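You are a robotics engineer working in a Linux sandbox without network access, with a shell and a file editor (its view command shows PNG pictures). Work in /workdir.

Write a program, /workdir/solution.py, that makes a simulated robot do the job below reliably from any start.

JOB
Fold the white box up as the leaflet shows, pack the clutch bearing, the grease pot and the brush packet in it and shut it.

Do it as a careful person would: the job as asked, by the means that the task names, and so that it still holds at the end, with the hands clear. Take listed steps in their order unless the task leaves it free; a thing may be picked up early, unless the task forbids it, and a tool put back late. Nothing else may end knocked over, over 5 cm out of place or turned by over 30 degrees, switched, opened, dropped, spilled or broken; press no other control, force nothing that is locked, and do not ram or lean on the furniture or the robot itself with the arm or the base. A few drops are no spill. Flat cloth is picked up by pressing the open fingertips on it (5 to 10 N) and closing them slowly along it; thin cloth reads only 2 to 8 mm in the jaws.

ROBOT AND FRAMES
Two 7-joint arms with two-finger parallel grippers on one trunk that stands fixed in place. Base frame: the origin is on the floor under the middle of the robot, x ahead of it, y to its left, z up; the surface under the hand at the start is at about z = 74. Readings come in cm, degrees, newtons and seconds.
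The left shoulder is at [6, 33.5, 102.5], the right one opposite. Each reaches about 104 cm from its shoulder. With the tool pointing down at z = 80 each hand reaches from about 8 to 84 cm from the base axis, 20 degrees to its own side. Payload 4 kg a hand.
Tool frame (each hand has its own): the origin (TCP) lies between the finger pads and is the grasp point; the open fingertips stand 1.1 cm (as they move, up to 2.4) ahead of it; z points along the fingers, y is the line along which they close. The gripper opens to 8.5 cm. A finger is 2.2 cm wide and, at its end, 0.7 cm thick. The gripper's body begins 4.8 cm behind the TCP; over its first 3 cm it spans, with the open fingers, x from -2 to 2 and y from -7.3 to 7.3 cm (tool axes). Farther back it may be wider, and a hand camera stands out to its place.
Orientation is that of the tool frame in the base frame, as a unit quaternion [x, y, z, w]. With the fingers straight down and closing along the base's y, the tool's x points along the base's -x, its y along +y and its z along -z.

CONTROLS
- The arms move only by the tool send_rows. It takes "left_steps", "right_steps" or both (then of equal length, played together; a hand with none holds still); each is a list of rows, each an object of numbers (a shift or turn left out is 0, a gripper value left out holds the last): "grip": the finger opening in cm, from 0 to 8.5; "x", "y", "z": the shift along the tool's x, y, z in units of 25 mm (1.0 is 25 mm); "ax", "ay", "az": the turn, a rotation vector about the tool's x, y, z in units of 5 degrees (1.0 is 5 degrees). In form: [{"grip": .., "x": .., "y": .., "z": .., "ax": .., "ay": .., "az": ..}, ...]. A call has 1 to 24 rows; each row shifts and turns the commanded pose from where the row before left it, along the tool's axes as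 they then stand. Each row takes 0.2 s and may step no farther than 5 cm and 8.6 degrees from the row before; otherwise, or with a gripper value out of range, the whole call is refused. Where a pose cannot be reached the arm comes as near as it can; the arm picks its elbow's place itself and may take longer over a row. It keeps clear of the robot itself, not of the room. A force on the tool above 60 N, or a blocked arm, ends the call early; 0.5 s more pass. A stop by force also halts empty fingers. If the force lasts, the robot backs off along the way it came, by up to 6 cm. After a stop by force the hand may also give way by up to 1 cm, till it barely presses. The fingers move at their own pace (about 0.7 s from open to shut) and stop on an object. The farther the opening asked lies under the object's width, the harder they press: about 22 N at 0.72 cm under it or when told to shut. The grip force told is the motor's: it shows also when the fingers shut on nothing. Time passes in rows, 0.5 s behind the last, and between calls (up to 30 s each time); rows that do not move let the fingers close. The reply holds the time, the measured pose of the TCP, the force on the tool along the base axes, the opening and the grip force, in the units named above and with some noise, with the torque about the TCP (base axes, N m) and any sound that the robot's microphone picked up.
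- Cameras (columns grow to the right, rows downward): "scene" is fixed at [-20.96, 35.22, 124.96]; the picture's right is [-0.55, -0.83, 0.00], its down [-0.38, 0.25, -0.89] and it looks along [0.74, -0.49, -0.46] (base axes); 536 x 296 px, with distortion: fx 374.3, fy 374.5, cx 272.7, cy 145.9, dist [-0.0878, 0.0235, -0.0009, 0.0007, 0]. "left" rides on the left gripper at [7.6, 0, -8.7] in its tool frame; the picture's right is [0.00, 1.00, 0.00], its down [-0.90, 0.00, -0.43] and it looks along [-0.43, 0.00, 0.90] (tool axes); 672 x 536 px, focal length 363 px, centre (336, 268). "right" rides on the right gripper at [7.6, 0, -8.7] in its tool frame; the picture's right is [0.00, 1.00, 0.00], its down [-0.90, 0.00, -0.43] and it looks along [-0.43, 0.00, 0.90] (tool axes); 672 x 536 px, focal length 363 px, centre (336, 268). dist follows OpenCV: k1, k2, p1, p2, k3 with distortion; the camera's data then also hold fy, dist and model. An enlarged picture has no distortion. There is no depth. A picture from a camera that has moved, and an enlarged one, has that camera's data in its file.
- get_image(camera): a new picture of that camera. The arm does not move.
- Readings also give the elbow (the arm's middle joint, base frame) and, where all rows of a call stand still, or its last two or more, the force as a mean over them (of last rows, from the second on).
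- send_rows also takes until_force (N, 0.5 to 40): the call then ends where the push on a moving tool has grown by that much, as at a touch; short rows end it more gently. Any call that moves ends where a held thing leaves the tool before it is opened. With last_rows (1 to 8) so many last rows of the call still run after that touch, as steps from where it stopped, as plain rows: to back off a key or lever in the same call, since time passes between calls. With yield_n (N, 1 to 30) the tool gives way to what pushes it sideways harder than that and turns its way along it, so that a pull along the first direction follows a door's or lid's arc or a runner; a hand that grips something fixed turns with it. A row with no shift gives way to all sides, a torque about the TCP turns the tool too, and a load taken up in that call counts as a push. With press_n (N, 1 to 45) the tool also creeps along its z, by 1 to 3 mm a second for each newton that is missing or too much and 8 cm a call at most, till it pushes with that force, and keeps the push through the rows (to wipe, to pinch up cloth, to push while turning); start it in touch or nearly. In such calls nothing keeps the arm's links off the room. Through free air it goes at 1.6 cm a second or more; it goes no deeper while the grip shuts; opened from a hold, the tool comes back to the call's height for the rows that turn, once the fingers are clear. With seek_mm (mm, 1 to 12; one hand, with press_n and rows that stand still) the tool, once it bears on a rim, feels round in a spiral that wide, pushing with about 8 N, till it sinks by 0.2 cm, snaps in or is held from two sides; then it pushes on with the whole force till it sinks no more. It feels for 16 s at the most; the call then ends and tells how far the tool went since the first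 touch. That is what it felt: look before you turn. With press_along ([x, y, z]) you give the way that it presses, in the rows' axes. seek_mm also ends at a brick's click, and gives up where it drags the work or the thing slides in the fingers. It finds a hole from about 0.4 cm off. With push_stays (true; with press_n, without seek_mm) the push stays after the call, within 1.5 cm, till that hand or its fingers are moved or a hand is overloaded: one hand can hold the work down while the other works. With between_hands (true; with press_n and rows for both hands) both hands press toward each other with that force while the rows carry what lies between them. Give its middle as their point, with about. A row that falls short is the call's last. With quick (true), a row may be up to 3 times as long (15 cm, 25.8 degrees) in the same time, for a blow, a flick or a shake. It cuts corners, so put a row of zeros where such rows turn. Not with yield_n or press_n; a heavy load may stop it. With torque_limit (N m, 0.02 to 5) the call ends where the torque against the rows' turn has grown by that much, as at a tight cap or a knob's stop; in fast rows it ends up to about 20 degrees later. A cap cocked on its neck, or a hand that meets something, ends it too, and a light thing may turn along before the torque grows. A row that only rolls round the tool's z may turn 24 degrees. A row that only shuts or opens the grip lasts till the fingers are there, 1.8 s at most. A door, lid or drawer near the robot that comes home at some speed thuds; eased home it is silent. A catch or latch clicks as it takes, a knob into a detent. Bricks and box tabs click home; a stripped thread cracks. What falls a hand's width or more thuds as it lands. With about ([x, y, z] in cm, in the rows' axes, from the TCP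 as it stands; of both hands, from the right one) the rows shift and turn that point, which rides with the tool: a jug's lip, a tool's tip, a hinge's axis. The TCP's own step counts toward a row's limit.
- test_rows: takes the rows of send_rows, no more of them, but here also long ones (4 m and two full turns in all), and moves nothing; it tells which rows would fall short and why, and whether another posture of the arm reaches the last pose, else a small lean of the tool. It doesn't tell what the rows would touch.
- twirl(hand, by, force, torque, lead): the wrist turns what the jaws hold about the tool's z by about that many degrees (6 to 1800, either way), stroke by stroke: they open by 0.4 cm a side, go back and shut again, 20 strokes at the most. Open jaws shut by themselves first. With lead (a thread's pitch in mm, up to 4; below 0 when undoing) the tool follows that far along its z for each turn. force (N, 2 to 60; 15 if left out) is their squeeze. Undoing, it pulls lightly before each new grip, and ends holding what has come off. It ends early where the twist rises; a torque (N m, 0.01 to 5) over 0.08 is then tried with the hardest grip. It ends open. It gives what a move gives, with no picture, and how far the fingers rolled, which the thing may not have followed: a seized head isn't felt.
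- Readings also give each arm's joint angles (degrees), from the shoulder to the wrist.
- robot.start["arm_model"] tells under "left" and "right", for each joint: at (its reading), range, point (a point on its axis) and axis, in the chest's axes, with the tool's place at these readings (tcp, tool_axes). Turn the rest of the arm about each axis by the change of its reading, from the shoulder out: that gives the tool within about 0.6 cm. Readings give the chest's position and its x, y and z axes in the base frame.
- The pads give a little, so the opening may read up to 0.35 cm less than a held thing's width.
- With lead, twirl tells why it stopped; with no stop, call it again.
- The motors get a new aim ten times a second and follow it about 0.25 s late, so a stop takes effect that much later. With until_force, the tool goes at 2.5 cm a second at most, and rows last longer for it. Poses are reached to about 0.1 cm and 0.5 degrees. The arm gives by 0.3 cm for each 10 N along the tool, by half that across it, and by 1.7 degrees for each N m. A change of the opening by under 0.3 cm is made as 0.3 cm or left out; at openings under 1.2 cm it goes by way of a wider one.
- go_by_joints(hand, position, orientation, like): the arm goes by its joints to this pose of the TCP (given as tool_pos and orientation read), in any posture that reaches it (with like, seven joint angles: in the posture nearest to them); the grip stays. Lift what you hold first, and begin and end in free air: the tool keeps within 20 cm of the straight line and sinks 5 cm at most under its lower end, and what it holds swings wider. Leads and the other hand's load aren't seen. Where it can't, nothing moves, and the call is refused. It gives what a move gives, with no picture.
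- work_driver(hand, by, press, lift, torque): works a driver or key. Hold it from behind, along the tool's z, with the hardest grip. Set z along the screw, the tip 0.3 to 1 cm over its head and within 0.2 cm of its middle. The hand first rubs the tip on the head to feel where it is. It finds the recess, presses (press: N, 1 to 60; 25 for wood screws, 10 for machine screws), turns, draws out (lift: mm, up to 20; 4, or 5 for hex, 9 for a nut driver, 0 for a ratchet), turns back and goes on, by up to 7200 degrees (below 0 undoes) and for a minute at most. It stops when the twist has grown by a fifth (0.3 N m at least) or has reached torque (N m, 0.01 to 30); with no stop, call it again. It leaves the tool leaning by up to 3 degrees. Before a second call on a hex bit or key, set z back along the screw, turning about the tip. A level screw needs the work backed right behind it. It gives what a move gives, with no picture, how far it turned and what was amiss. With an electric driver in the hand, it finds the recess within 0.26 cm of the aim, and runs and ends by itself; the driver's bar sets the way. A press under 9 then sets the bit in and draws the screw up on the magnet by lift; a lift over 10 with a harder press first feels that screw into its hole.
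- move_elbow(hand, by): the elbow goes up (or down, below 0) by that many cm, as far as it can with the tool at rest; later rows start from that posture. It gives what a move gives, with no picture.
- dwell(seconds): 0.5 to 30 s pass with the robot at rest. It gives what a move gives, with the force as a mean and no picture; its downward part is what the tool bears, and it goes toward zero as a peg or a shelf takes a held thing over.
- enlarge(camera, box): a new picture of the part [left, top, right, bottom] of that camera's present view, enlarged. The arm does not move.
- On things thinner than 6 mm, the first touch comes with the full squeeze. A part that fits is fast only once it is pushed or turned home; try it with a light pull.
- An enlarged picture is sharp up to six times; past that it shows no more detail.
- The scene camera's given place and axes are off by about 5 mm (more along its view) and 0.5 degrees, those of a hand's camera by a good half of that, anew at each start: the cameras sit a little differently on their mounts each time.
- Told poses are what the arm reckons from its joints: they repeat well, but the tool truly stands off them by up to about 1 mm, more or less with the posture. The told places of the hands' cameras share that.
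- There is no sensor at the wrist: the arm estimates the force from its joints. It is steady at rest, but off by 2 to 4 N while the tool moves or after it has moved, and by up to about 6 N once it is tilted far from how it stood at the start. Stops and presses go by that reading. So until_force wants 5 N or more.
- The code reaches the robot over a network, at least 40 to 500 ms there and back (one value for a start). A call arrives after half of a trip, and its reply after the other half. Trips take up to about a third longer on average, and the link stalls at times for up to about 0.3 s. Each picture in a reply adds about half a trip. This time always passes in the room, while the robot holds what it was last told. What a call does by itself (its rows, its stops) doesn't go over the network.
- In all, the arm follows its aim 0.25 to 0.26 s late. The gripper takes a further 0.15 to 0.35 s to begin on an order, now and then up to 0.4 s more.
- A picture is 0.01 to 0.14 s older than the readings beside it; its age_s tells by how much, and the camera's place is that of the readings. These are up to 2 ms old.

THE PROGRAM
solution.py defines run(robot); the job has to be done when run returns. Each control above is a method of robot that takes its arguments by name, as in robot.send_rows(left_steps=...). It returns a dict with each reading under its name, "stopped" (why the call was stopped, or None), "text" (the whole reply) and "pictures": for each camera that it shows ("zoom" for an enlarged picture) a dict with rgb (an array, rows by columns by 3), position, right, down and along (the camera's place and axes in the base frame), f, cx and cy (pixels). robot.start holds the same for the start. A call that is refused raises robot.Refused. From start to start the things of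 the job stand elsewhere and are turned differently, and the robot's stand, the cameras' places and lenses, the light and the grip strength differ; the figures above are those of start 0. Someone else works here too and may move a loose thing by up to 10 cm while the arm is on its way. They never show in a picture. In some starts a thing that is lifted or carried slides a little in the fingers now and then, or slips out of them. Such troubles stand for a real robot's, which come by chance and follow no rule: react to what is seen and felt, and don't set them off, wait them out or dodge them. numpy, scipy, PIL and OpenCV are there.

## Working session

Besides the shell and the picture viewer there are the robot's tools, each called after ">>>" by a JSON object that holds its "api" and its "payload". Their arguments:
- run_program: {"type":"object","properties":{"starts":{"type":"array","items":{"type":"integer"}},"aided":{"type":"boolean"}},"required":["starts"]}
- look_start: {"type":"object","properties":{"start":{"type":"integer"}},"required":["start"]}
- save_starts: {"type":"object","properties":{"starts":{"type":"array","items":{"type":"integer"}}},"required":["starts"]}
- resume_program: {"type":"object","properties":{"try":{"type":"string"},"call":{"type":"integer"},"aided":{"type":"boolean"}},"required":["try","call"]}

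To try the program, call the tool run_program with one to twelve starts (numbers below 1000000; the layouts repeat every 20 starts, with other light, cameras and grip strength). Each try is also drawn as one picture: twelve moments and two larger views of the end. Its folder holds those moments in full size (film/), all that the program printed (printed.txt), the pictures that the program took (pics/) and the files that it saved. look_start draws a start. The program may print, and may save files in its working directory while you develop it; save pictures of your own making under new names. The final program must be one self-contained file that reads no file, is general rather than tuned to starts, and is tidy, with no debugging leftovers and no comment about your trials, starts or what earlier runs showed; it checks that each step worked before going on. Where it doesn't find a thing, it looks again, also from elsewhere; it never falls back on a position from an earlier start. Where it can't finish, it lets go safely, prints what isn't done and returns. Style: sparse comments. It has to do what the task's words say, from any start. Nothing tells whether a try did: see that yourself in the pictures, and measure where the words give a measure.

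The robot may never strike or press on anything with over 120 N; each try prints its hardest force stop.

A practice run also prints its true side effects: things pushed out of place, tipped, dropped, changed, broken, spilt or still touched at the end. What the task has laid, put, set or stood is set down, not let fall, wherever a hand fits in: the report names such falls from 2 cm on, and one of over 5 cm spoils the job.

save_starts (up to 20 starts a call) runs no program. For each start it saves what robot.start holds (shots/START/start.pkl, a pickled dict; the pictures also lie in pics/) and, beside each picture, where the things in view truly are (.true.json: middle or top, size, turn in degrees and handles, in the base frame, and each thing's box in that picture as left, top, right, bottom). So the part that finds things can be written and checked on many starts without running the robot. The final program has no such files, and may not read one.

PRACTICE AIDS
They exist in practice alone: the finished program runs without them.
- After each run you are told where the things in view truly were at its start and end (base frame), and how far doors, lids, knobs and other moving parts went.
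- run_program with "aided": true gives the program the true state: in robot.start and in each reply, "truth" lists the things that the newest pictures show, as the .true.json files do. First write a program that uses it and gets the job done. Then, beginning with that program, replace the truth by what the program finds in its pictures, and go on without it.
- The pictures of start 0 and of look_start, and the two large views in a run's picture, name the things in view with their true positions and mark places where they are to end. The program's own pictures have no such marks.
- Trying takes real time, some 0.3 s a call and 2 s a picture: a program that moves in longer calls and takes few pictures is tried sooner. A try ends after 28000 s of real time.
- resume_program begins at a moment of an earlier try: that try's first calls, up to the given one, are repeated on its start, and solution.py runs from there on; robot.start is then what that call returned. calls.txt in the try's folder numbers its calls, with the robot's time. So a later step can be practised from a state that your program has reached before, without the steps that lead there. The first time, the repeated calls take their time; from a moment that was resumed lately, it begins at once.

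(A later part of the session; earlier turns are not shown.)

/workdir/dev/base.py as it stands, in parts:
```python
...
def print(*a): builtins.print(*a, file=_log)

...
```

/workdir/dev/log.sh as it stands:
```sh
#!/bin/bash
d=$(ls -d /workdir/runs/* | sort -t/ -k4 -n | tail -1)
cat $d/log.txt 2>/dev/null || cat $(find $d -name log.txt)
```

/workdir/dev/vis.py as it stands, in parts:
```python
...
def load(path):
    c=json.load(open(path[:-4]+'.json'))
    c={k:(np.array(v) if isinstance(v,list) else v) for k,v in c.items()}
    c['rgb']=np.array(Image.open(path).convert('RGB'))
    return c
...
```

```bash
        raise Trouble('the box is not to be seen')

    def look(self, h, creases=()):
        self.locate([self.view(h)], creases)

    def note_items(self, view, far=14):
        """Updates the places of the things in this view and gives their names."""
        found = {name: find_item(view, name, self.items[name][0] if name in self.items else view.at[:2], far) for name in ITEMS}
        found = {name: place for name, place in found.items() if place}
        seen_items(self, found)  #D
        self.items.update(found)
        return found

    def survey(self):
        self.frame()
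        views = [self.view(h) for h in HANDS]
        x, y = np.mean([self.local(h)[0] for h in HANDS], 0)[:2]
        self.move({h: self.swing(h, [min(x, 50) - 8 * self.attempt, self.local(h)[0][1], 36]) for h in HANDS})
        views += [self.view(h) for h in HANDS]
        self.box = dict(x=x - 6, y=y - 6, yaw=0)
        self.locate(views, reach=[26])
        for view in views[::-1]:
            self.note_items(view, 40) if len(self.items) < len(ITEMS) else None
        if len(self.items) < len(ITEMS):
            raise Trouble('not all three things are to be seen')
        self.places, self.free = clear_table(views, self.box, self.items)
        # The hands need room on both sides of the box, and its front must be neither too near nor off the table.
        blocked = cv2.boxFilter(1. - self.free, -1, (49, 38), anchor=(27, 5), normalize=False)
        x, y = np.moveaxis(self.places, 2, 0)
        cost = blocked + 10 * abs(x - 45) + .2 * abs(y) + 1e4 * ((x < self.box['x']) | (x > self.box['x'] + 9))
        self.site = self.places[np.unravel_index(cost.argmin(), cost.shape)]
        self.nearest = self.box['x'] - 9.5
        self.lead = 1 if self.site[1] > 0 else -1
        dbg('site', self.site, 'blocked', blocked.flat[cost.argmin()]); dump_map(self)  #D

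    def calibrate(self):
        """Views from three sides tell how each camera truly sits on its hand."""
        for side in (-self.lead, self.lead):
            self.face(side)
            self.move({self.other: self.aside(self.other), self.own: self.swing(self.own, [2, 5, 20], -90)})
            views = [self.view(self.own)]
            for tip, az in (([2, 6, 20], 90), ([5, 7, 13], 0)):
                self.go(self.own, *self.swing(self.own, tip, az))
                views.append(self.view(self.own))
            self.locate(views, mount=self.mounts[self.own])

    # Small moves

    def aside(self, h, z=14):
        """A way to where a hand waits."""
        at = A([32, self.site[1] + (22 if h == 'left' else -22), TABLE + z])
        return self.swing(h, self.axes.T @ (at - self.origin))

    def unpin(self):
        if self.pin:
            self.rise(self.pin[0], 9)
            self.pin = None

    def station(self, holder, at, R, worker, hover, az=0):
        """One hand pins the card to the table; the other comes to look at its work."""
        pin = holder, at[0], round(at[1] * self.side)
        if pin == self.pin:
            return self.go(worker, *self.swing(worker, hover, az))
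        self.unpin()
        over = self.swing(holder, [*at, 10], np.degrees(np.arctan2(R[1, 0], R[0, 0])))
        self.move({holder: over[:-1] + [([*at, 10], R, 4.8, 0)], worker: self.swing(worker, hover, az)})
        self.go(holder, ([*at, .9], R, 3))
        self.pin = pin
        self.press(holder, 42, [{}] * 3)
        self.press(holder, 42, self.shift(holder, self.force(holder) * [1, 1, 0] / 22, 2))

    def touch(self, h, tip, R):
        """Goes down at this place till the fingertips touch, and gives their height."""
        tip = A(tip, float)
        self.go(h, (tip + 7 * Z, R), (tip + .7 * Z, R, 3))
        self.go(h, (tip - .8 * Z, R, .15), until_force=6)
        return self.local(h)[0][2]

    def back_off(self):
        """Lets go of everything and brings both hands clear."""
        self.unpin()
        self.face(1) if self.box and hasattr(self, 'site') else self.frame()
        for h, out in zip(HANDS, (Y, -Y)):
            self.cmd[h] = self.pose(h)
            tip, R = self.local(h)
            gap = min(8.5, self.opening(h) + 1.5)
            self.go(h, (tip, R, 2, gap), loaded=True)
            if tip[2] < 30:
                self.go(h, (tip - 6 * R[:, 2], R, 2), (tip - 6 * R[:, 2] + 3 * Z + out * np.clip(16 - tip @ out, 0, 10), R, 4), loaded=True)
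        if hasattr(self, 'site'):
            self.move({h: self.aside(h, 24) for h in HANDS})

    # Carrying

    def best_turn(self, name, az):
        """The turn of the hand, near az, at which its fingers have room beside the thing."""
        at, turn = self.items[name]
        things = [(self.items[n][0], max(ITEMS[n]) / 2) for n in ITEMS if n != name]
        if self.box.get('front'):
            R, t = placed(self.box)['floor']
            things += [((R @ [*p, 0] + t)[:2], .3) for k in range(-7, 8) for s in (-7.6, 7.6) for p in ((k, s), (s, k))]

        def room(deg):
            fingers = at + np.outer([1, -1], cs(deg + 90)) * (ITEMS[name][1] / 2 + 1.6)
            return min(1.8, *(norm(fingers - p, axis=1).min() - r for p, r in things)) - abs(deg - az) / 300

        turns = turn % 180 + A([-360, -180, 0]) if name == 'brush packet' else np.arange(-180, 1, 15)
        return max((deg for deg in turns if -200 < deg < 20), key=room)

    def find(self, name):
        """Looks for a thing from where the left hand is, then from higher up and from round about."""
        at = self.items[name][0]
        for step in (None, (0, 0), (8, -8), (-6, -10), (-6, 10)):
            if step:
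                self.go('left', *self.swing('left', [*at + step, 24], -90 if step[1] <= 0 else 0, 8))
            if name in self.note_items(self.view('left'), 24 if step else 12):
                return
        raise Trouble(f'the {name} is not to be seen')

    def pick(self, name):
        h, width, az = 'left', ITEMS[name][1], -90
        self.frame()
        for _ in range(4):
            at, az = self.items[name][0], self.best_turn(name, az)
            self.go(h, *self.swing(h, [*at, 8], az, width + 2))
            self.find(name)
            if norm(self.items[name][0] - self.local(h)[0][:2]) < 2 and self.local(h)[0][2] < 10:
                break
        at, az = self.items[name][0], self.best_turn(name, az)
        R = tool(az)
        self.go(h, *self.swing(h, [*at, 5.5], az, width + 2))
        if self.go(h, ([*at, .45], R, .5), until_force=9):
            raise Trouble(f'the fingers met something on the way down to the {name}')
        self.go(h, ([*at, .45], R, 1, width - .5), loaded=True)
        say(self, 'grip %s %.2f' % (name, self.opening(h)), h, '')  #D
        if abs(self.opening(h) - width) > .4:
            raise Trouble(f'the {name} is not in the fingers')
        self.go(h, ([*at, 2.7], R, 1.5), loaded=True, carrying=True)

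    def put(self, name, at, R):
        """Sets the held thing down under the hand and lets go."""
        h, width = 'left', ITEMS[name][1]
        self.go(h, ([*at, 1.5], R, .5), ([*at, .3], R, .2), until_force=7, loaded=True, carrying=True)
        tip = self.local(h)[0]
        self.items[name] = (self.origin + self.axes @ tip)[:2], self.yaw - 90
        self.go(h, (tip, R, 1, width + 1), loaded=True)
        self.go(h, ([*at, 8], R, 3))
        say(self, 'put %s z %.2f' % (name, tip[2]), h, '')  #D

    def make_room(self):
        """Sets aside the things that lie where the box is to be folded."""
        self.frame()
        self.move({'right': self.aside('right', 30)})
        clearance = distance_transform_edt(self.free)
        x, y = np.moveaxis(self.places, 2, 0)
        for name in sorted(ITEMS, key=lambda n: -self.items[n][0][1]):
            if self.items[name][0][1] < self.site[1] + 19:
                self.pick(name)
                lack = np.maximum(0, 9.5 - clearance) + np.maximum(0, self.site[1] + 20 - y) + np.maximum(0, max(33, self.nearest - 3) - x)
                for n in set(ITEMS) - {name}:
                    lack += np.maximum(0, 8.5 - norm(self.places - self.items[n][0], axis=2))
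                cost = 20 * lack + norm(self.places - self.items[name][0], axis=2)
                at = self.places[np.unravel_index(cost.argmin(), cost.shape)]
                self.go('left', *self.swing('left', [*at, 2.7], -90, self.gap['left']), loaded=True, carrying=True)
                self.put(name, at, tool(-90))

    def slide_blank(self):
        """Presses on the flat blank and slides it to the site, first away from what stands on its right."""
        self.face(1)
        h, R, at = 'right', tool(90), A([4., 0, 0])
        self.move({'left': self.aside('left'), h: self.swing(h, at + 16 * Z, 90, 7)})
        self.look(h)
        at[2] = self.touch(h, at + CARD * Z, R) - .2
        self.go(h, (at, R, .2), loaded=True)
        say(self, 'press', h, '')  #D
        self.go(h, (at + np.clip(self.site[1] - self.box['y'], 0, 4) * Y, R, 1), loaded=True)
        self.box.update(x=self.site[0], y=self.site[1], yaw=0)
        self.face(1)
        self.go(h, (at, R, 1), loaded=True)
        say(self, 'slid', h, '')  #D
        self.go(h, (at + 2 * Z, R, .7), (at + 16 * Z, R, 4.8))
        self.look(h)
        if norm(self.site - self.origin[:2]) > 2.5 or abs(self.yaw) > 7:
            raise Trouble('the blank did not follow the hand')

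    def grip_front(self, grip, R, opening):
        h = self.other
        self.go(h, (grip - 5 * R[:, 2], R, 4.8, opening), (grip, R, 2))
        self.go(h, (grip, R, 2, .4), loaded=True)
        say(self, 'front grip %.2f' % self.opening(h), h, 'FW')  #D
        if not .55 < self.opening(h) < 1.5:
            raise Trouble('the front wall is not in the fingers')

    def slide_tray(self, x):
        """Takes the tray by its front wall and slides it to this distance from the robot."""
        self.unpin()
        self.face(self.lead)
        if abs(self.box['x'] - x) < 1.5:
            return
        h, R, grip = self.other, tool(90), A([-7.83, 0, 1.6])
        self.move({self.own: self.aside(self.own), h: self.swing(h, grip + 9 * Z, 90, 3)})
        self.grip_front(grip, R, 3)
        self.box.update(x=x, y=self.site[1], yaw=0)
        self.face(self.lead)
        self.go(h, (grip, R, 1.5), loaded=True)
        self.go(h, (grip, R, 1.5, 3), loaded=True)
        self.go(h, (grip + 13 * Z, R, 3))
        self.look(h)
        if abs(self.box['x'] - x) > 2:
            raise Trouble('the tray did not follow the hand')

    # Folding

    def lift_edge(self, crease, out, length, az):
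        """Raises a flat panel by pushing a fingertip against its edge along the edge's arc."""
        h, R, preload = self.own, tool(az, -3, out), 2 + .2 * self.attempt
        foot = crease + out * finger(tool(az), out)
        foot = foot + Z * self.touch(h, foot + out * (length + .7), R)
        self.go(h, (foot + out * (length - preload), R, .4), loaded=True)
        say(self, 'in', h, '')  #D
        way, deg, rise = [], 0, .14
        while deg < 72:
            deg, rise = min(72, deg + np.degrees(rise / length)), min(.36, rise * 1.09)
            r = length - preload * min(1, 1.2 - deg / 100)
            way.append((foot + out * r * cs(deg)[0] + Z * (r + length) / 2 * cs(deg)[1], R, 1))
        self.go(h, *way, loaded=True)
        say(self, 'arc', h, 'LS RS LLW RLW LF')  #D
        self.go(h, (crease + out * (length - .3) + Z * (length + 1.8), tool(az), 2))

    def stand_up(self, name, length, az, lean, over, seconds, wanted):
        """Folds a panel of the pinned blank past where it should stay, since card springs back."""
        h, (_, crease, out, _) = self.own, PANELS[name]
        crease, out = A([*crease, 0]) * self.flip, out * self.flip
        at = lambda r, z: crease + out * r + Z * z
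        hover, R = self.local(h)[0], tool(az, lean, out)
        self.look(h, {name: self.box.get(name, 0)})
        if self.box[name] < 18:
            self.lift_edge(crease, out, length, az)
        way = [behind(crease, out, length - 1, deg, R) for deg in np.linspace(60, over, 9)]
        self.go(h, (at(length + 2, 3), R, 2), (at(length + 1.2, .1 + lean / 40), R))
        say(self, 'rel', h, 'LS RS LLW RLW LF')  #D
        self.go(h, (at(length - .4, .7), R, .8), *way, loaded=True)
        self.wait(seconds)
        say(self, 'over', h, 'LS RS LLW RLW LF')  #D
        self.go(h, way[-2], way[-4], (at(length + .5, length + .8), R, 1.5), (at(length, 8), R, 4.8), (hover, tool(az)))
        self.look(h, {name: wanted})
        if self.box[name] < wanted - 20:
            raise Trouble(f'the {name} did not stay up')

    def fold_side(self, side):
        self.face(side)
        self.station(self.other, (0, -2.3), tool(0, 12, -Y), self.own, [-1, 10.5, 13])
        self.stand_up(self.own + ' side', WALL, 0, 20, 152, 12, 82)

    def fold_ear(self, end):
        R, up, inward = tool(0, 7, Y), ray(86, Y), ray(176, Y)
        root, way = A([end * 7.85, SIDE_V, CARD / 2]) + up * 1.9, []
        for c, s in map(cs, range(-15, 151, 15)):
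            along, across = end * X * c + inward * s, -end * X * s + inward * c
            way.append((root + along * 3.3 - across * (CARD / 2 + finger(R, across)), R, 1.5))
        self.go(self.own, (way[0][0] * [1, 1, 0] + [0, 1.5, 7.5], R), *way, loaded=True)
        self.wait(2)
        self.go(self.own, *way[-2:-6:-1], (way[-5][0] + up * 5, R, 3))
        say(self, 'ear', '', 'LS RS LFE RFE LBE RBE')  #D

    def fold_ears(self):
        ears = [f'{h} {end} ear' for h in HANDS for end in ('front', 'back')]
        for side in (self.lead, -self.lead):
            self.face(side)
            ends = [end for end, word in ((-1, 'front'), (1, 'back')) if self.box.get(f'{self.own} {word} ear', 0) < 50]
            if ends:
                self.station(self.other, (0, -2.3), tool(0, 12, -Y), self.own, [-1, 10.5, 13])
                self.look(self.own)
            for end in ends:
                self.fold_ear(end)
        self.unpin()
        self.face(self.lead)
        self.move({self.own: self.swing(self.own, [-1, 0, 15]), self.other: self.aside(self.other)})
        self.look(self.own, {**dict.fromkeys(ears, 82), 'left side': 82, 'right side': 82})
        if min(self.box[ear] for ear in ears) < 50:
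            raise Trouble('an ear did not stay in')

    def at_front(self, az):
        self.face(self.lead)
        self.station(self.own, (3.5, 0), tool(45, 30, X + Y), self.other, [-13, -1, 13], az)

    def raise_front(self):
        """One fingertip lifts the edge a little by friction; the other ducks under it and carries it up."""
        self.at_front(0)
        h, long = self.other, 8.93 - .15 * self.attempt
        first, second = A([1.1, 1.65, 0]), A([1.1, -1.65, -1.5])
        turn = lambda yaw, roll=-25, lean=20: rot(Z, yaw) @ tool(0, lean, -X) @ rot(X, roll)
        at = lambda r, deg, R, pad, step=1, z=0: (-END_U * X + r * ray(deg, -X) + z * Z - R @ pad * [1, 0, 1] - .25 * Y, R, step, 2.6)
        self.look(h)
        R = turn(9, 0, -3)
        self.gap[h] = 2.6
        z = self.touch(h, at(long + 1, 0, R, first)[0], R) + (R @ first)[2]
        self.go(h, at(long - .9, 0, R, first, .4, z), loaded=True)
        say(self, 'in', h, 'FW WT IW')  #D
        self.go(h, at(long - .9, 15, R, first, .3, z), at(long - .8, 15, turn(9), first, 1, z), at(long - .7, 15, turn(0), first, 1, z),
                at(long - .6, 15, turn(-9), second, 1, z), loaded=True)
        say(self, 'duck', h, 'FW WT IW')  #D
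        self.go(h, *[at(long - .4, deg, turn(-9), second) for deg in (22, 30, 45, 60, 75, 90)], loaded=True)
        say(self, 'up', h, 'FW WT IW')  #D
        self.go(h, ([-16, 0, 9], turn(0, 0, 10), 2), ([-19, 0, 9], tool(), 3), ([-15, -1, 14], tool(), 4))
        self.look(h, {'front': 42})
        if self.box['front'] < 22:
            raise Trouble('the front wall did not come up')

    def roll_front(self):
        """Creases the front wall's top, then rolls the inner wall down inside and presses its tabs home."""
        self.at_front(90)
        h, R, self.clicks = self.other, tool(90, 15, -X), 0
        if self.box['front'] < 75:
            if self.box.get('rim', 0) < 20:
                self.go(h, ([-19, 0, 11], tool(90), 4, 3.6), ([-20.6, 0, 2.2], R, 3))
                way = ((40, 0), (55, 0), (70, 0), (90, 0), (92, 25), (92, 50), (92, 70), (92, 90), (90, 105))
                self.go(h, *[rolling(*w, 2.3, 15, 3.6) for w in way], rolling(90, 120, 2.4, 15, 3), loaded=True)
                self.wait(4)
                say(self, 'creased', h, 'FW WT IW LS RS LFE RFE')  #D
                self.go(h, ([-7.2, 0, 6], R, 1, 4.4), ([-9, 0, 11], tool(90), 2))
                say(self, 'rel', h, 'FW WT IW LS RS LFE RFE')  #D
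                self.box['rim'] = 45
            self.go(h, ([-16, 0, 10], R, 3, 4.4), rolling(45, 45, 2.7, 15, 4.4), loaded=True)
            way = [(*w, 2.7, 15, 4.4) for w in ((66, 60), (76, 70), (80, 82), (82, 95), (83, 110))]
            way += [(85, 120, 2.8, 15), (88, 125, 3.5, 10), (89, 140, 3.5, 5), (90, 152, 3.4, 0), (90, 165, 3.1, 0), (90, 180, 2.8, 0), (90, 184, 2.8, 0, .5)]
            for w in way:
                self.go(h, *[rolling(*w)] * 2, loaded=True)
                say(self, 'roll %.2f %.2f' % (self.gap[h], self.opening(h)), h, 'FW WT IW LS RS LFE RFE')  #D
                if self.force(h)[2] > 25:
                    raise Trouble('the inner wall is caught')
            self.go(h, (self.local(h)[0], tool(90), 1, 3), loaded=True)
            self.go(h, ([-7.83, 0, 7], tool(90), 3))
        R = tool(90)
        for v, z in ((0, 4.15), (4.2, 3.9), (-4.2, 3.9)):
            if self.clicks < 2:
                self.go(h, ([-7.7, v, 6], R, 3, 0), ([-7.7, v, 5], R, .5), ([-7.7, v, z], R, .3), ([-7.7, v, z], R), ([-7.7, v, 6], R, 1), loaded=True)
                say(self, 'seat', h, 'FW WT IW')  #D
        self.go(h, ([-9, -1, 14], R, 4.8))
        self.box.update({name: 90 for name in self.box if 'side' in name or 'front ear' in name}, rim=82, inner=97)
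        self.look(h, {'front': 90})
        if self.box['front'] < 75:
            self.box.update(rim=50, inner=20)
            raise Trouble('the front wall did not lock')

    def bring_lid_near(self):
        self.slide_tray(min(38, np.sqrt(70.3 ** 2 - (33.5 - abs(self.site[1])) ** 2) - 31))

    def fold_wing(self, side):
        """The wings are left half folded: their spring against the sides is what keeps the lid shut."""
        self.face(side)
        self.station(self.other, (20, -2.3), tool(0, 12, -Y), self.own, [19, 11, 13])
        self.stand_up(self.own + ' wing', 3.45, 0, 20, 105, 2, 52)

    def fold_flap(self):
        self.face(self.lead)
        self.station(self.other, (17, 0), tool(-45, 20, -X - Y), self.own, [29, 0, 13], -90)
        self.stand_up('flap', 3.52, -90, 8, 169, 8, 100)

    # Packing and shutting

    def packed(self, name):
        at = self.axes.T @ ([*self.items[name][0], TABLE] - self.origin)
        return max(abs(at[:2] - SLOTS[name])) < 1

    def pack(self, name):
        h, R, slot = 'left', tool(-90), SLOTS[name]
        self.face(1)
        self.move({'right': self.aside('right')})
        self.pick(name)
        self.face(1)
        tip = self.local(h)[0]
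        if max(abs(tip[:2])) > 8:
            side = np.clip(tip[:2], -13, 13)
            self.go(h, *self.swing(h, [*side, 2.7], -90, self.gap[h]), loaded=True, carrying=True)
            self.go(h, ([*side, 5.1], R, 1.5), ([*slot, 5.1], R, 2.5), loaded=True, carrying=True)
        else:
            self.go(h, *self.swing(h, [*slot, 2.7], -90, self.gap[h]), loaded=True, carrying=True)
        self.put(name, slot, R)
        self.go(h, ([0, 0, 15], R, 4.8, 8))
        view = self.view(h)
        self.locate([view])
        if name not in self.note_items(view) or not self.packed(name):
            raise Trouble(f'the {name} does not lie in its place')

    def lift_lid(self):
        """Takes the lid by a wing and creases the back wall's foot, so that the lid's edge stays off the table."""
        h, R, foot, grip = self.own, tool(0, 12, X), A([END_U, 0, CARD / 2]), A([18.5, 7.2, 1.])
        self.go(h, (grip + Y - 6 * R[:, 2], R, 4.8, 5), (grip + Y, R, 2), (grip, R, .5), loaded=True)
        self.go(h, (grip, R, 2, 0), loaded=True)
        say(self, 'wing grip %.2f' % self.opening(h), h, 'BW lid LLW RLW')  #D
        if self.opening(h) < .1:
            raise Trouble('the wing is not in the fingers')
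        arc = lambda *span: [(foot + rot(-Y, deg) @ (grip - foot), rot(-Y, deg) @ R, 1.5) for deg in np.linspace(*span)[1:]]
        self.go(h, *arc(0, 80, 12), loaded=True)
        self.wait(3)
        self.go(h, *arc(80, 42, 6), loaded=True)
        tip, R, _ = arc(80, 42, 6)[-1]
        self.go(h, (tip, R, 1, 5), loaded=True)
        self.go(h, (tip - 5 * R[:, 2], R, 2), ([16, 16, 16], tool(), 4, 0))
        self.box['back'] = 32
        say(self, 'lifted', h, 'BW lid LLW RLW')  #D

    def tuck_wings(self):
        """Pushes the lid over from behind, then both hands hold the wings in while they pass the sides' tops."""
        own, other, R, grip = self.own, self.other, tool(-90, 10, -Y), A([-7.83, -4, 2.2])
        only = 'BW lid LLW RLW LF LS RS'  #D
        self.move({own: self.swing(own, [14, 16, 12]), other: self.swing(other, [-8, -8, 12], -90, 2.6)})
        self.grip_front(grip, R, 2.6)
        if self.box.get('back', 0) < 20:
            self.lift_lid()
        edge = [(A([END_U + 1.3, 4.2, -1.9]) + 19.45 * ray(deg), tool(), 2) for deg in range(22, 79, 8)]
        self.go(own, (edge[0][0] + [1.5, 11, 6], tool()), (edge[0][0] + [1.5, 0, 0], tool()))
        self.go(own, *edge, *[pushing(lid, 12.3, 4.2, tool()) for lid in (0, 10, 20, 32)], pushing(32, 11, 2.3, tool(0, 30, X)), loaded=True)
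        say(self, 'up', 'both', only)  #D
        spread = ((3.3, 0), (4.8, 0), (6.3, 0), (7.8, 0), (9.3, .2), (10.3, 1.2), (10.2, 2.4), (9.8, 3.3))
        self.go(own, *[straddling(32, *w) for w in spread], loaded=True)
        self.go(other, (grip, R, 2, 2.6), loaded=True)
        tip, beside, *_ = guiding(32, 10.5)
        self.go(other, (grip - 3 * R[:, 2], R, 2), ([-11, -16, 6], tool(-90), 4), (tip - 3 * Y, beside, 4, 0), (tip, beside))
        say(self, 'near', 'both', only)  #D
        both = lambda *way: self.move({own: [straddling(*w) for w in way], other: [guiding(lid, out + .2) for lid, out, _ in way]}, loaded=True)
        both((36, 9.8, 3.3), (36, 9, 3.55), (36, 8.3, 3.75), (36, 7.5, 3.85), (36, 6.5, 3.85))
        say(self, 'squeezed', 'both', only)  #D
        for lid in (42, 46, 50, 56, 63):
            both((lid, 6.5, 3.85))
            say(self, 'down', 'both', only)  #D
            if self.force(own)[2] > 14:
                raise Trouble('a wing is caught on a side')
        both((63, 8.3, 3.6))
        tip, beside, *_ = guiding(64, 12)
        self.go(other, (tip, beside), (tip + [0, -8, 8], tool(-90), 4))
        self.go(own, straddling(64, 8.3, 1.5), straddling(66, 7.5, 0), straddling(68, 5, 0), loaded=True)
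        say(self, 'unroll', own, only)  #D

    def shut(self):
        self.face(self.lead)
        h = self.own
        if self.attempt:
            self.go(h, *self.swing(h, [4, 16, 22], 90))
            self.look(h, {'back': 60, 'lid': 30})
        if self.box.get('lid', 0) < 50:
            self.tuck_wings()
        else:
            self.go(h, *self.swing(h, [0, 3.6, 18], 0, 2.7), straddling(self.box['lid'] - 10, 5, 0), loaded=True)
        for lids in ((72, 76), (80,), (84,), (88, 90, 91)):
            self.go(h, *[straddling(lid, 5, 0) for lid in lids], loaded=True)
            say(self, 'down', h, 'BW lid LLW RLW LF')  #D
            if lids[-1] < 85 and self.force(h)[2] > 14:
                raise Trouble('the flap is caught on the front wall')
        self.wait(12)
        self.go(h, ([-3, 3.6, 6], tool(), .3), ([-3, 4, 10], tool(), 2))
        self.move({h: self.swing(h, [0, 14, 18], 90), self.other: self.aside(self.other)})
        self.wait(3)
        self.box.update({'back': 90, 'left wing': 88, 'right wing': 88})
        self.look(h, {'lid': 90})
        if self.box['lid'] < 86:
            raise Trouble('the lid did not stay flush')

    def steps(self):
        yield 'find the box and the things', self.survey
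        yield 'make room', self.make_room
        yield 'slide the blank clear', self.slide_blank
        yield 'measure the blank', self.calibrate
        for side in (-self.lead, self.lead):
            yield 'stand a side up', lambda: self.fold_side(side)
        yield 'turn the ears in', self.fold_ears
        yield 'raise the front wall', self.raise_front
        yield 'roll the front wall over', self.roll_front
        yield 'bring the lid within reach', self.bring_lid_near
        for side in (-self.lead, self.lead):
            yield 'fold a wing', lambda: self.fold_wing(side)
        yield 'fold the flap', self.fold_flap
        yield 'set the tray straight', lambda: self.slide_tray(max(38, self.nearest))
        for name in ITEMS:
            yield f'pack the {name}', lambda: self.pack(name)
        yield 'shut the lid', self.shut


def run(robot):
    job = Job(robot)
    job, skip = resumed(job)  #D
    for number, (text, step) in enumerate(job.steps()):
        if begin(job, number, text, skip): continue  #D
        for job.attempt in range(4):
            try:
                step()
                break
            except (Trouble, robot.Refused) as trouble:
                print(f'Trying to {text}: {trouble}.')
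                say(job, 'TROUBLE %s' % trouble, 'both')  #D
                if job.attempt >= RETRIES: return  #D
                job.back_off()
        else:
            print(f'Not done: {text}, and what follows it.')
            return
    job.back_off()
    say(job, 'END')  #D
    print('The box is folded, packed and shut.')
EOF
cat > src/90_dev.py <<'EOF'


import builtins, pickle
_log = open('log.txt', 'w', buffering=1)
np.set_printoptions(precision=2, suppress=True, linewidth=200)
RETRIES, STOP, RESUME = 9, 99, None
def dbg(*a): builtins.print(*a, file=_log)
def truth(a): return {t['name'].replace('white box ', ''): t for t in a.last.get('truth', [])}
TN = {'front': 'front wall', 'rim': 'wall top', 'inner': 'inner wall', 'back': 'back wall', 'flap': 'lid flap', 'left wing': 'left lid wing', 'right wing': 'right lid wing'}
ab = lambda n: ''.join(w[0] for w in n.split()).upper() if ' ' in n else n
def say(a, tag, h='', only=None):
    f = lambda v, k: '[' + ' '.join('%.*f' % (k, x) for x in v) + ']'
    T = truth(a); b = T.get('white box')
    s = ' '.join('%s=%.0f' % (ab(n), t['now']) for n, t in sorted(T.items()) if 'now' in t and abs(t['now']) > 1.5 and (only is None or ab(n) in only.split()))
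    if b: s += ' box%s%.0f%s' % (f((a.axes.T @ (A(b['centre']) - a.origin))[:2], 1), b['yaw'] + 90 - a.yaw, ' t%d' % b['tilt'] if b['tilt'] else '')
    dbg('%.0f' % a.last['time'], tag, ' '.join('%s%s F%s' % (k[0].upper(), f(a.local(k)[0], 1), f(a.force(k), 0)) for k in (HANDS if h == 'both' else (h,) if h else ())), s, *re.findall(r'heard:.*', a.last['text']))
def seen(a, box, share, creases, far, mount):
    T = truth(a); b = T.get('white box')
    err = A([box['x'], box['y'], box['yaw']]) - (A([*b['centre'][:2], b['yaw'] + 90]) if b else 0)
    dbg('%.0f' % a.last['time'], '  see#%d' % a.robot.n, 'far' if far else '', err, 'sh %.2f' % share, ' '.join('%s %.0f/%.0f' % (ab(TN.get(n, n)), box[n], T.get(TN.get(n, n), {}).get('now', -99)) for n in creases), '' if mount is None else mount)
    pickle.dump(dict(before=a.box, box=box, creases=creases, mounts=a.mounts, truth=T), open('see%03d.pkl' % a.robot.n, 'wb'))
def seen_items(a, found):
    T = truth(a)
    dbg('     items#%d' % a.robot.n, ' '.join('%s%s' % (n.split()[1], p - A(T[n]['centre'][:2]) if n in T else p) for n, (p, t) in found.items()))
def dump_map(a):
    im = np.dstack([a.free * 160] * 3).astype(np.uint8)
    i, j = np.round(a.site - a.places[0, 0]).astype(int)
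    cv2.rectangle(im, (j - 27, i - 5), (j + 21, i + 32), (0, 0, 255))
    cv2.imwrite('map.png', im[::-1, ::-1])
class Counted:
    def __init__(self, robot, n=0): self.r, self.n, self.start, self.Refused = robot, n, robot.start, robot.Refused
    def __getattr__(self, k):
        def call(**kw):
            out = getattr(self.r, k)(**kw); self.n += 1
            return out
        return call
def resumed(job):
    job.robot = Counted(job.robot)
    if not RESUME: return job, 0
    d = pickle.load(open(RESUME, 'rb'))
    job.__dict__.update(d['job']); job.robot.n = d['n']
    return job, d['number']
def begin(job, number, text, skip):
    if number < skip: return True
    if number >= STOP: raise SystemExit
    dbg('== %d %s, call %d, t %.0f' % (number, text, job.robot.n, job.last['time']))
    pickle.dump(dict(job={k: v for k, v in job.__dict__.items() if k not in ('robot', 'last')}, n=job.robot.n, number=number), open('step%02d.pkl' % number, 'wb'))
EOF
cat > dev/build.sh <<'EOF'
#!/bin/bash
# usage: build.sh [python statements] | build.sh final
cd /workdir
if [ "$1" = final ]; then cat src/[1-4]0_*.py | grep -v '#D$' > solution.py
else cat src/[1-4]0_*.py src/90_dev.py > solution.py; echo "$1" >> solution.py; fi
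python3 -m py_compile solution.py && wc -l solution.py
EOF
chmod +x dev/build.sh; dev/build.sh "RETRIES, STOP = 1, 7"; python3 - <<'EOF'
import json,glob
print(sorted({t['name'] for f in glob.glob('/workdir/shots/0/pics/*.true.json') for t in json.load(open(f))['things']}))
EOF
```

```text
1005 solution.py
['box leaflet', 'brush packet', 'clutch bearing', 'grease pot', 'red t-shirt', 'white box', 'white box back wall', 'white box front wall', 'white box inside', 'white box left back ear', 'white box left lid wing', 'white box lid', 'white box right back ear', 'white box right front ear', 'white box right lid wing', 'white box right side']
```

>>> {"api": "run_program", "payload": {"starts": [16], "aided": true}}

```text
start 16: the program ran to its end; ended at 8 s after 9 calls; force stops 0; side effects: none; picture: runs/036_start16/film.png
truly, at the start (base frame, cm): white box middle [37.0, -25.9, 74.1], turned -78.0 degrees; clutch bearing middle [32.8, 1.6, 74.9], turned -63.0 degrees; white box inside top [37.1, -25.9, 74.3], turned -78.0 degrees; grease pot middle [40.6, 2.7, 74.9], turned 86.0 degrees; brush packet middle [49.7, 2.4, 74.9], turned 14.0 degrees; white box right back ear middle [49.0, -33.3, 74.1], turned to 0.0 degrees (shut 90.0, open 0.0); white box right lid wing middle [58.7, -30.2, 74.1], turned to 0.0 degrees (shut 90.0, open 0.0); white box right side middle [39.0, -35.5, 74.1], turned to 0.0 degrees (shut 90.0, open 0.0); white box back wall middle [47.0, -23.7, 74.1], turned to -0.0 degrees (shut 90.0, open 0.0); box leaflet middle [60.0, -58.5, 87.3], turned -91.0 degrees; white box lid middle [56.5, -21.7, 74.1], turned to 0.0 degrees (shut 90.0, open 0.0); white box lid flap middle [65.6, -19.7, 74.1], turned to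 0.0 degrees (shut 90.0, open 0.0); white box left back ear middle [44.9, -14.2, 74.1], turned to 0.0 degrees (shut 90.0, open 0.0); white box right front ear middle [28.8, -37.6, 74.1], turned to -0.0 degrees (shut 90.0, open 0.0); white box left lid wing middle [55.0, -13.0, 74.1], turned to 0.0 degrees (shut 90.0, open 0.0); white box left side middle [34.9, -16.4, 74.1], turned to 0.0 degrees (shut 90.0, open 0.0)
truly, at the end (base frame, cm): white box middle [37.0, -25.9, 74.1], turned -78.0 degrees; clutch bearing middle [32.8, 1.6, 74.9], turned -63.0 degrees; white box inside top [37.1, -25.9, 74.3], turned -78.0 degrees; grease pot middle [40.6, 2.7, 74.9], turned 86.0 degrees; brush packet middle [49.7, 2.4, 74.9], turned 14.0 degrees; white box right back ear middle [49.0, -33.3, 74.1], turned to 0.0 degrees (shut 90.0, open 0.0); white box right lid wing middle [58.7, -30.2, 74.1], turned to 0.0 degrees (shut 90.0, open 0.0); box leaflet middle [60.0, -58.5, 87.3], turned -91.0 degrees; white box right side middle [39.0, -35.5, 74.1], turned to 0.0 degrees (shut 90.0, open 0.0); white box back wall middle [47.0, -23.7, 74.1], turned to -0.0 degrees (shut 90.0, open 0.0); white box lid middle [56.5, -21.7, 74.1], turned to 0.0 degrees (shut 90.0, open 0.0); white box lid flap middle [65.6, -19.7, 74.1], turned to 0.0 degrees (shut 90.0, open 0.0); white box right front ear middle [28.8, -37.6, 74.1], turned to -0.0 degrees (shut 90.0, open 0.0); white box left back ear middle [44.9, -14.2, 74.1], turned to 0.0 degrees (shut 90.0, open 0.0); white box left lid wing middle [55.0, -13.0, 74.1], turned to 0.0 degrees (shut 90.0, open 0.0); red t-shirt middle [59.1, 32.9, 79.3], its own corners (two of the hem, then the upper outer ends) [[68.6, 30.2, 74.2],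 [63.7, 32.0, 74.1], [68.9, 41.1, 75.3], [66.9, 37.7, 74.4]], the middle of its top edge [56.6, 32.7, 83.3], 11% lying open
truly, parts that move: white box right back ear turns from 90 (shut) to 0 (open) degrees: 0 at the start, 0 to 0 on the way, 0 at the end; white box right lid wing turns from 90 (shut) to 0 (open) degrees: 0 at the start, 0 to 0 on the way, 0 at the end; white box right side turns from 90 (shut) to 0 (open) degrees: 0 at the start, 0 to 0 on the way, 0 at the end; white box back wall turns from 90 (shut) to 0 (open) degrees: -0 at the start, -0 to -0 on the way, -0 at the end; white box lid turns from 90 (shut) to 0 (open) degrees: 0 at the start, 0 to 0 on the way, 0 at the end; white box lid flap turns from 90 (shut) to 0 (open) degrees: 0 at the start, 0 to 0 on the way, 0 at the end; white box left back ear turns from 90 (shut) to 0 (open) degrees: 0 at the start, 0 to 0 on the way, 0 at the end; white box right front ear turns from 90 (shut) to 0 (open) degrees: -0 at the start, -0 to -0 on the way, -0 at the end
Trying to find the box and the things: a hand did not get there.
Trying to find the box and the things: a hand did not get there.
```

```bash
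cd /workdir; sh dev/log.sh
```

```text
== 0 find the box and the things, call 0, t 0
  ! off left 4.1 [28.5, 33.2, -4.0, 52.0, 2.2, 94.8, 91.0] 
  ! off right 6.38 [37.5, 60.1, 117.0, 81.4, -60.5, 117.5, -175.7] 
2 TROUBLE a hand did not get there L[52.8 5.5 33.0] F[0 -1 -2] R[51.0 -35.8 29.7] F[-0 -1 0]  box[37.0 -25.9]12
  ! off left 10.55 [29.4, 32.3, -2.7, 53.5, 1.5, 94.4, 83.5] 
  ! off right 10.56 [37.5, 59.4, 117.2, 81.5, -60.1, 117.4, -175.3] 
8 TROUBLE a hand did not get there L[52.1 5.5 33.1] F[1 -1 -1] R[50.8 -35.9 30.2] F[1 0 0]  box[37.0 -25.9]12
```

```bash
cd /workdir; cat runs/036_start16/calls.txt; cat runs/036_start16/printed.txt; ls runs/036_start16 runs/036_start16/pics; python3 - <<'EOF'
import pickle
s=pickle.load(open('/workdir/shots/16/start.pkl','rb'))
print(s['text'][:1200])
EOF
```

```text
1 0.1 s get_image
2 0.3 s get_image
3 2.5 s send_rows
4 3.7 s send_rows
5 5.0 s send_rows
6 5.8 s send_rows
7 5.9 s get_image
8 6.1 s get_image
9 7.5 s send_rows
Trying to find the box and the things: a hand did not get there.
Trying to find the box and the things: a hand did not get there.
runs/036_start16:
calls.txt
film
film.png
log.txt
pics
printed.txt
solution.py
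step00.pkl

runs/036_start16/pics:
000_left.json
000_left.png
000_right.json
000_right.png
000_scene.json
000_scene.png
001_left.json
001_left.png
002_right.json
002_right.png
008_left.json
008_left.png
009_right.json
009_right.png
time: 0.0
left_tool_pos: [54.15, 5.54, 107.33]
left_orientation: [-0.001, 1.0, 0.0, 0.001]
left_ft_force: [0.0, 0.0, 0.0]
left_ft_torque: [0.0, 0.0, 0.0]
left_finger_gap: 8.52
left_grasp_force: 0.0
left_joint angles: [22.7, 35.7, -15.6, 52.6, 9.1, 92.5, 144.9]
left_elbow: [28.79, 24.09, 136.7]
right_tool_pos: [51.5, -35.75, 102.87]
right_orientation: [0.0, 1.0, 0.0, 0.001]
right_ft_force: [0.0, 0.0, 0.0]
right_ft_torque: [0.0, 0.0, 0.0]
right_finger_gap: 8.52
right_grasp_force: 0.0
right_joint angles: [30.6, 26.6, 53.3, 84.9, -21.4, 79.2, -156.2]
right_elbow: [23.0, -23.91, 139.9]
chest position: [0.02, -0.0, 102.46]
chest axes: [[1.0, 0.0, 0.0], [0.0, 1.0, 0.0], [0.0, 0.0, 1.0]]
```

View /workdir/runs/036_start16/film.png

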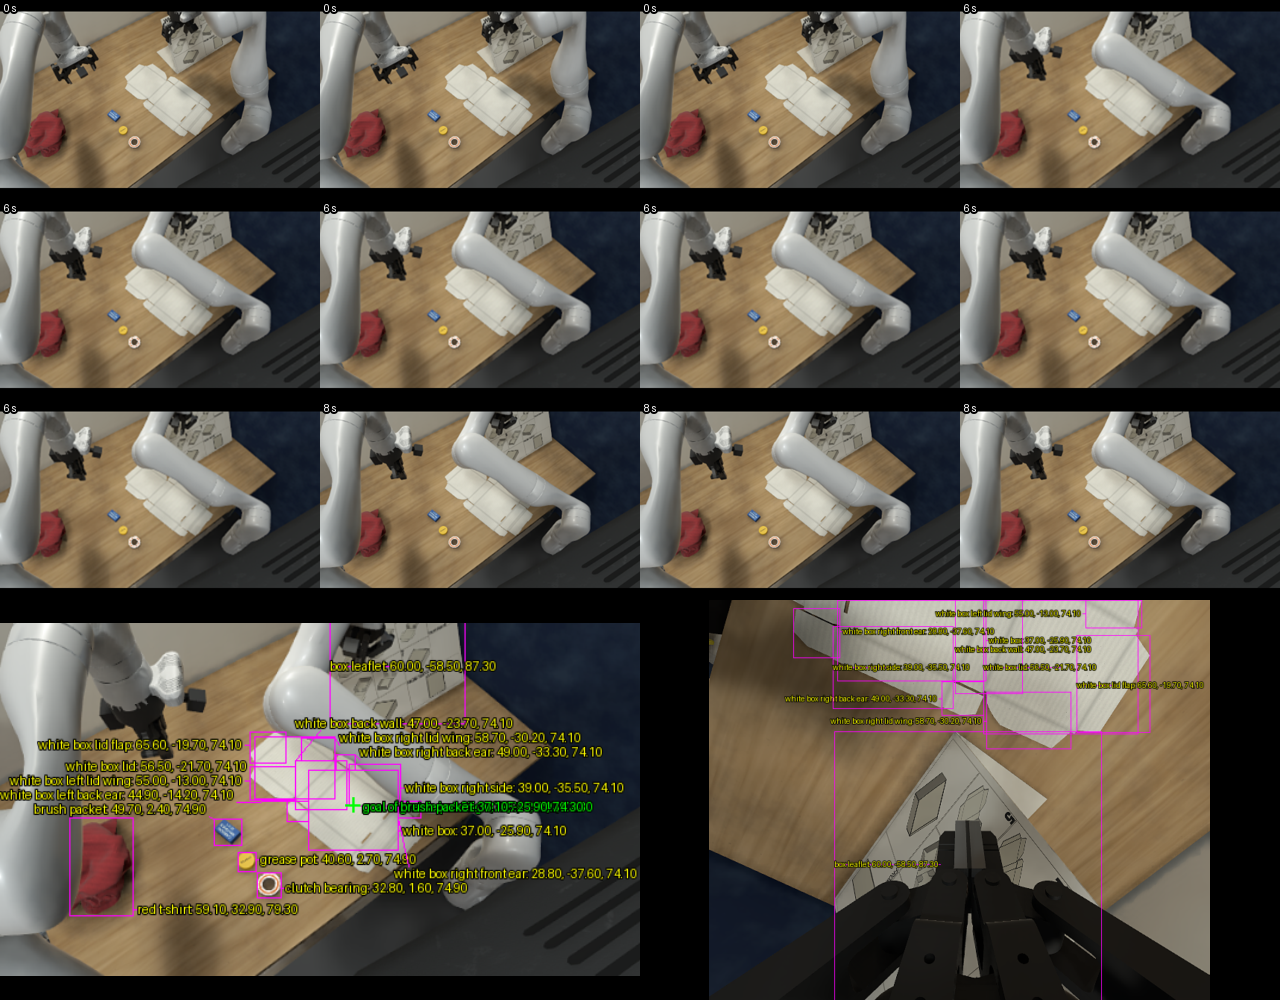

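```bash
cd /workdir; python3 - <<'EOF'
import pickle,numpy as np
for i in range(20):
    s=pickle.load(open(f'/workdir/shots/{i}/start.pkl','rb'))
    print(i,s['left_tool_pos'],s['left_joint angles'],s['right_tool_pos'],s['right_joint angles'], [l for l in s['text'].split('\n') if 'allow' in l])
m=s['arm_model']
for h in m:
    print(h, m[h] if not isinstance(m[h],dict) else {k:v for k,v in m[h].items()})
EOF
cat runs/0*/log.txt | grep -i "allow" | head
```

```text
0 [51.08, 18.52, 103.71] [-5.3, 27.8, -37.6, 77.6, 16.8, 80.1, 148.0] [49.54, -22.34, 99.14] [-23.4, 34.3, -61.3, 88.5, 30.7, 75.5, 138.6] []
1 [53.32, 10.64, 102.26] [8.2, 34.1, -31.8, 68.7, 17.4, 81.7, 142.1] [55.83, -34.02, 100.94] [28.6, 33.6, 52.5, 78.4, -26.4, 80.7, -156.6] []
2 [51.9, 45.0, 98.5] [21.2, 34.1, 60.2, 86.7, -29.9, 76.6, -138.3] [45.82, -3.88, 97.92] [25.2, 29.4, -17.4, 81.4, 8.9, 70.6, 136.5] []
3 [51.84, 16.26, 99.89] [2.9, 29.3, -27.9, 79.9, 13.8, 74.1, 148.5] [45.32, -30.04, 103.48] [-45.9, 38.4, -87.8, 92.5, 38.5, 86.7, 136.1] []
4 [52.2, 15.08, 98.59] [3.7, 31.1, -29.0, 79.8, 15.2, 72.9, 146.4] [55.18, -29.81, 97.27] [-29.5, 42.3, -62.5, 81.4, 37.5, 78.7, 146.0] []
5 [44.79, 30.73, 104.4] [-47.7, 38.5, -90.0, 92.0, 38.5, 88.4, 136.4] [37.25, -5.38, 104.01] [34.0, 16.0, -9.7, 89.0, 2.8, 75.2, 135.9] []
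6 [44.33, 12.16, 105.09] [-0.4, 23.2, -43.0, 83.0, 15.7, 79.9, 137.0] [49.54, -36.6, 102.49] [38.1, 28.5, 67.4, 89.3, -26.6, 80.0, -148.6] []
7 [42.3, 34.17, 107.84] [-58.0, 34.1, -94.1, 91.1, 34.0, 91.2, 143.9] [45.59, -5.74, 100.86] [20.4, 27.0, -22.2, 80.4, 10.3, 74.6, 136.8] []
8 [49.24, 22.89, 97.57] [-15.7, 28.3, -43.5, 91.3, 20.5, 68.6, 148.1] [43.06, -16.12, 106.52] [-7.5, 18.5, -44.0, 86.2, 12.9, 80.4, 142.8] []
9 [51.86, 16.26, 103.65] [-0.5, 29.2, -34.6, 74.8, 16.3, 80.9, 146.8] [42.35, -17.98, 106.83] [-18.6, 19.4, -56.6, 88.0, 16.2, 81.2, 141.0] []
10 [50.68, 19.62, 99.19] [-5.7, 28.1, -34.6, 85.2, 16.4, 71.8, 149.0] [45.97, -29.02, 105.66] [-43.2, 35.1, -84.0, 88.1, 35.0, 88.1, 139.1] []
11 [51.49, 17.52, 103.05] [-3.5, 28.7, -36.7, 77.3, 17.0, 79.3, 147.0] [53.81, -23.5, 97.85] [-20.4, 38.5, -56.6, 82.0, 32.3, 76.6, 142.2] []
12 [47.81, 25.8, 107.08] [-23.3, 22.2, -48.9, 82.2, 16.7, 83.1, 154.5] [44.75, -10.44, 106.81] [11.6, 21.5, -27.8, 78.4, 10.0, 82.6, 141.0] []
13 [49.18, 23.19, 102.33] [-28.1, 36.7, -72.1, 85.2, 35.0, 83.3, 135.4] [51.72, -16.66, 99.36] [-6.5, 33.0, -44.0, 80.8, 23.0, 75.4, 141.3] []
14 [49.29, 30.94, 98.83] [-37.0, 33.8, -64.1, 91.5, 31.2, 74.6, 148.1] [44.46, -11.64, 104.57] [4.3, 22.4, -36.3, 83.3, 13.3, 78.6, 138.8] []
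15 [43.43, 15.09, 106.91] [0.4, 17.7, -34.6, 84.5, 10.1, 80.9, 144.7] [50.23, -20.78, 100.09] [-15.9, 30.9, -50.6, 85.3, 24.2, 75.1, 143.2] []
16 [54.15, 5.54, 107.33] [22.7, 35.7, -15.6, 52.6, 9.1, 92.5, 144.9] [51.5, -35.75, 102.87] [30.6, 26.6, 53.3, 84.9, -21.4, 79.2, -156.2] []
17 [58.3, 28.55, 97.62] [-24.9, 45.6, -61.7, 73.9, 39.4, 82.4, 146.3] [50.58, -19.98, 101.91] [-12.6, 29.6, -46.9, 82.0, 21.7, 77.6, 144.8] []
18 [47.74, 26.07, 103.39] [139.6, -47.1, 83.5, 90.7, 46.9, 94.1, 125.5] [44.36, -12.24, 105.12] [3.4, 21.7, -36.5, 83.2, 12.9, 79.4, 139.6] []
19 [51.79, 16.34, 101.05] [-0.6, 29.9, -33.9, 78.5, 16.6, 76.6, 146.3] [49.46, -22.48, 100.23] [-21.7, 31.6, -57.0, 87.3, 26.9, 75.9, 142.0] []
left {'at': [-0.55, 29.89, -33.92, 78.48, 16.6, 76.57, 146.33], 'range': [[-175.0, 175.0], [-126.0, 126.0], [-175.0, 175.0], [2.0, 145.0], [-175.0, 175.0], [-117.0, 117.0], [-175.0, 175.0]], 'point': [[6.0, 33.0, -12.84], [6.0, 33.54, 0.0], [16.47, 34.28, 18.24], [26.65, 33.84, 36.66], [43.22, 22.08, 32.0], [51.79, 16.35, 29.54], [51.78, 16.33, 12.79]], 'axis': [[0.0, 0.0, -1.0], [-0.0096, 1.0, 0.0], [0.4983, 0.0048, 0.867], [0.4759, 0.8344, -0.2781], [0.8096, -0.5391, -0.2321], [0.5542, 0.8324, -0.0002], [0.0, -0.0003, -1.0]], 'slides': [False, False, False, False, False, False, False], 'tcp': [51.78, 16.33, -1.41], 'tool_axes': [[-1.0, -0.0002, 0.0], [-0.0002, 1.0, -0.0003], [0.0, -0.0003, -1.0]]}
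right {'at': [-21.74, 31.61, -56.96, 87.26, 26.93, 75.86, 142.05], 'range': [[-175.0, 175.0], [-126.0, 126.0], [-175.0, 175.0], [2.0, 145.0], [-175.0, 175.0], [-117.0, 117.0], [-175.0, 175.0]], 'point': [[6.0, -33.0, -12.84], [5.8, -33.5, 0.0], [15.81, -38.18, 17.92], [25.76, -41.77, 36.11], [41.39, -28.84, 31.29], [49.48, -22.51, 28.7], [49.46, -22.49, 11.95]], 'axis': [[0.0, 0.0, 1.0], [0.3704, 0.9289, 0.0], [-0.4869, 0.1941, -0.8516], [-0.4612, 0.7709, 0.4394], [-0.7642, -0.5967, 0.2448], [-0.6153, 0.7883, 0.0004], [0.0007, 0.0001, 1.0]], 'slides': [False, False, False, False, False, False, False], 'tcp': [49.45, -22.49, -2.25], 'tool_axes': [[-1.0, -0.0004, 0.0007], [-0.0004, 1.0, -0.0001], [-0.0007, -0.0001, -1.0]]}
right joints allow a turn about the tool's z of: [270.0, -190.0]
```

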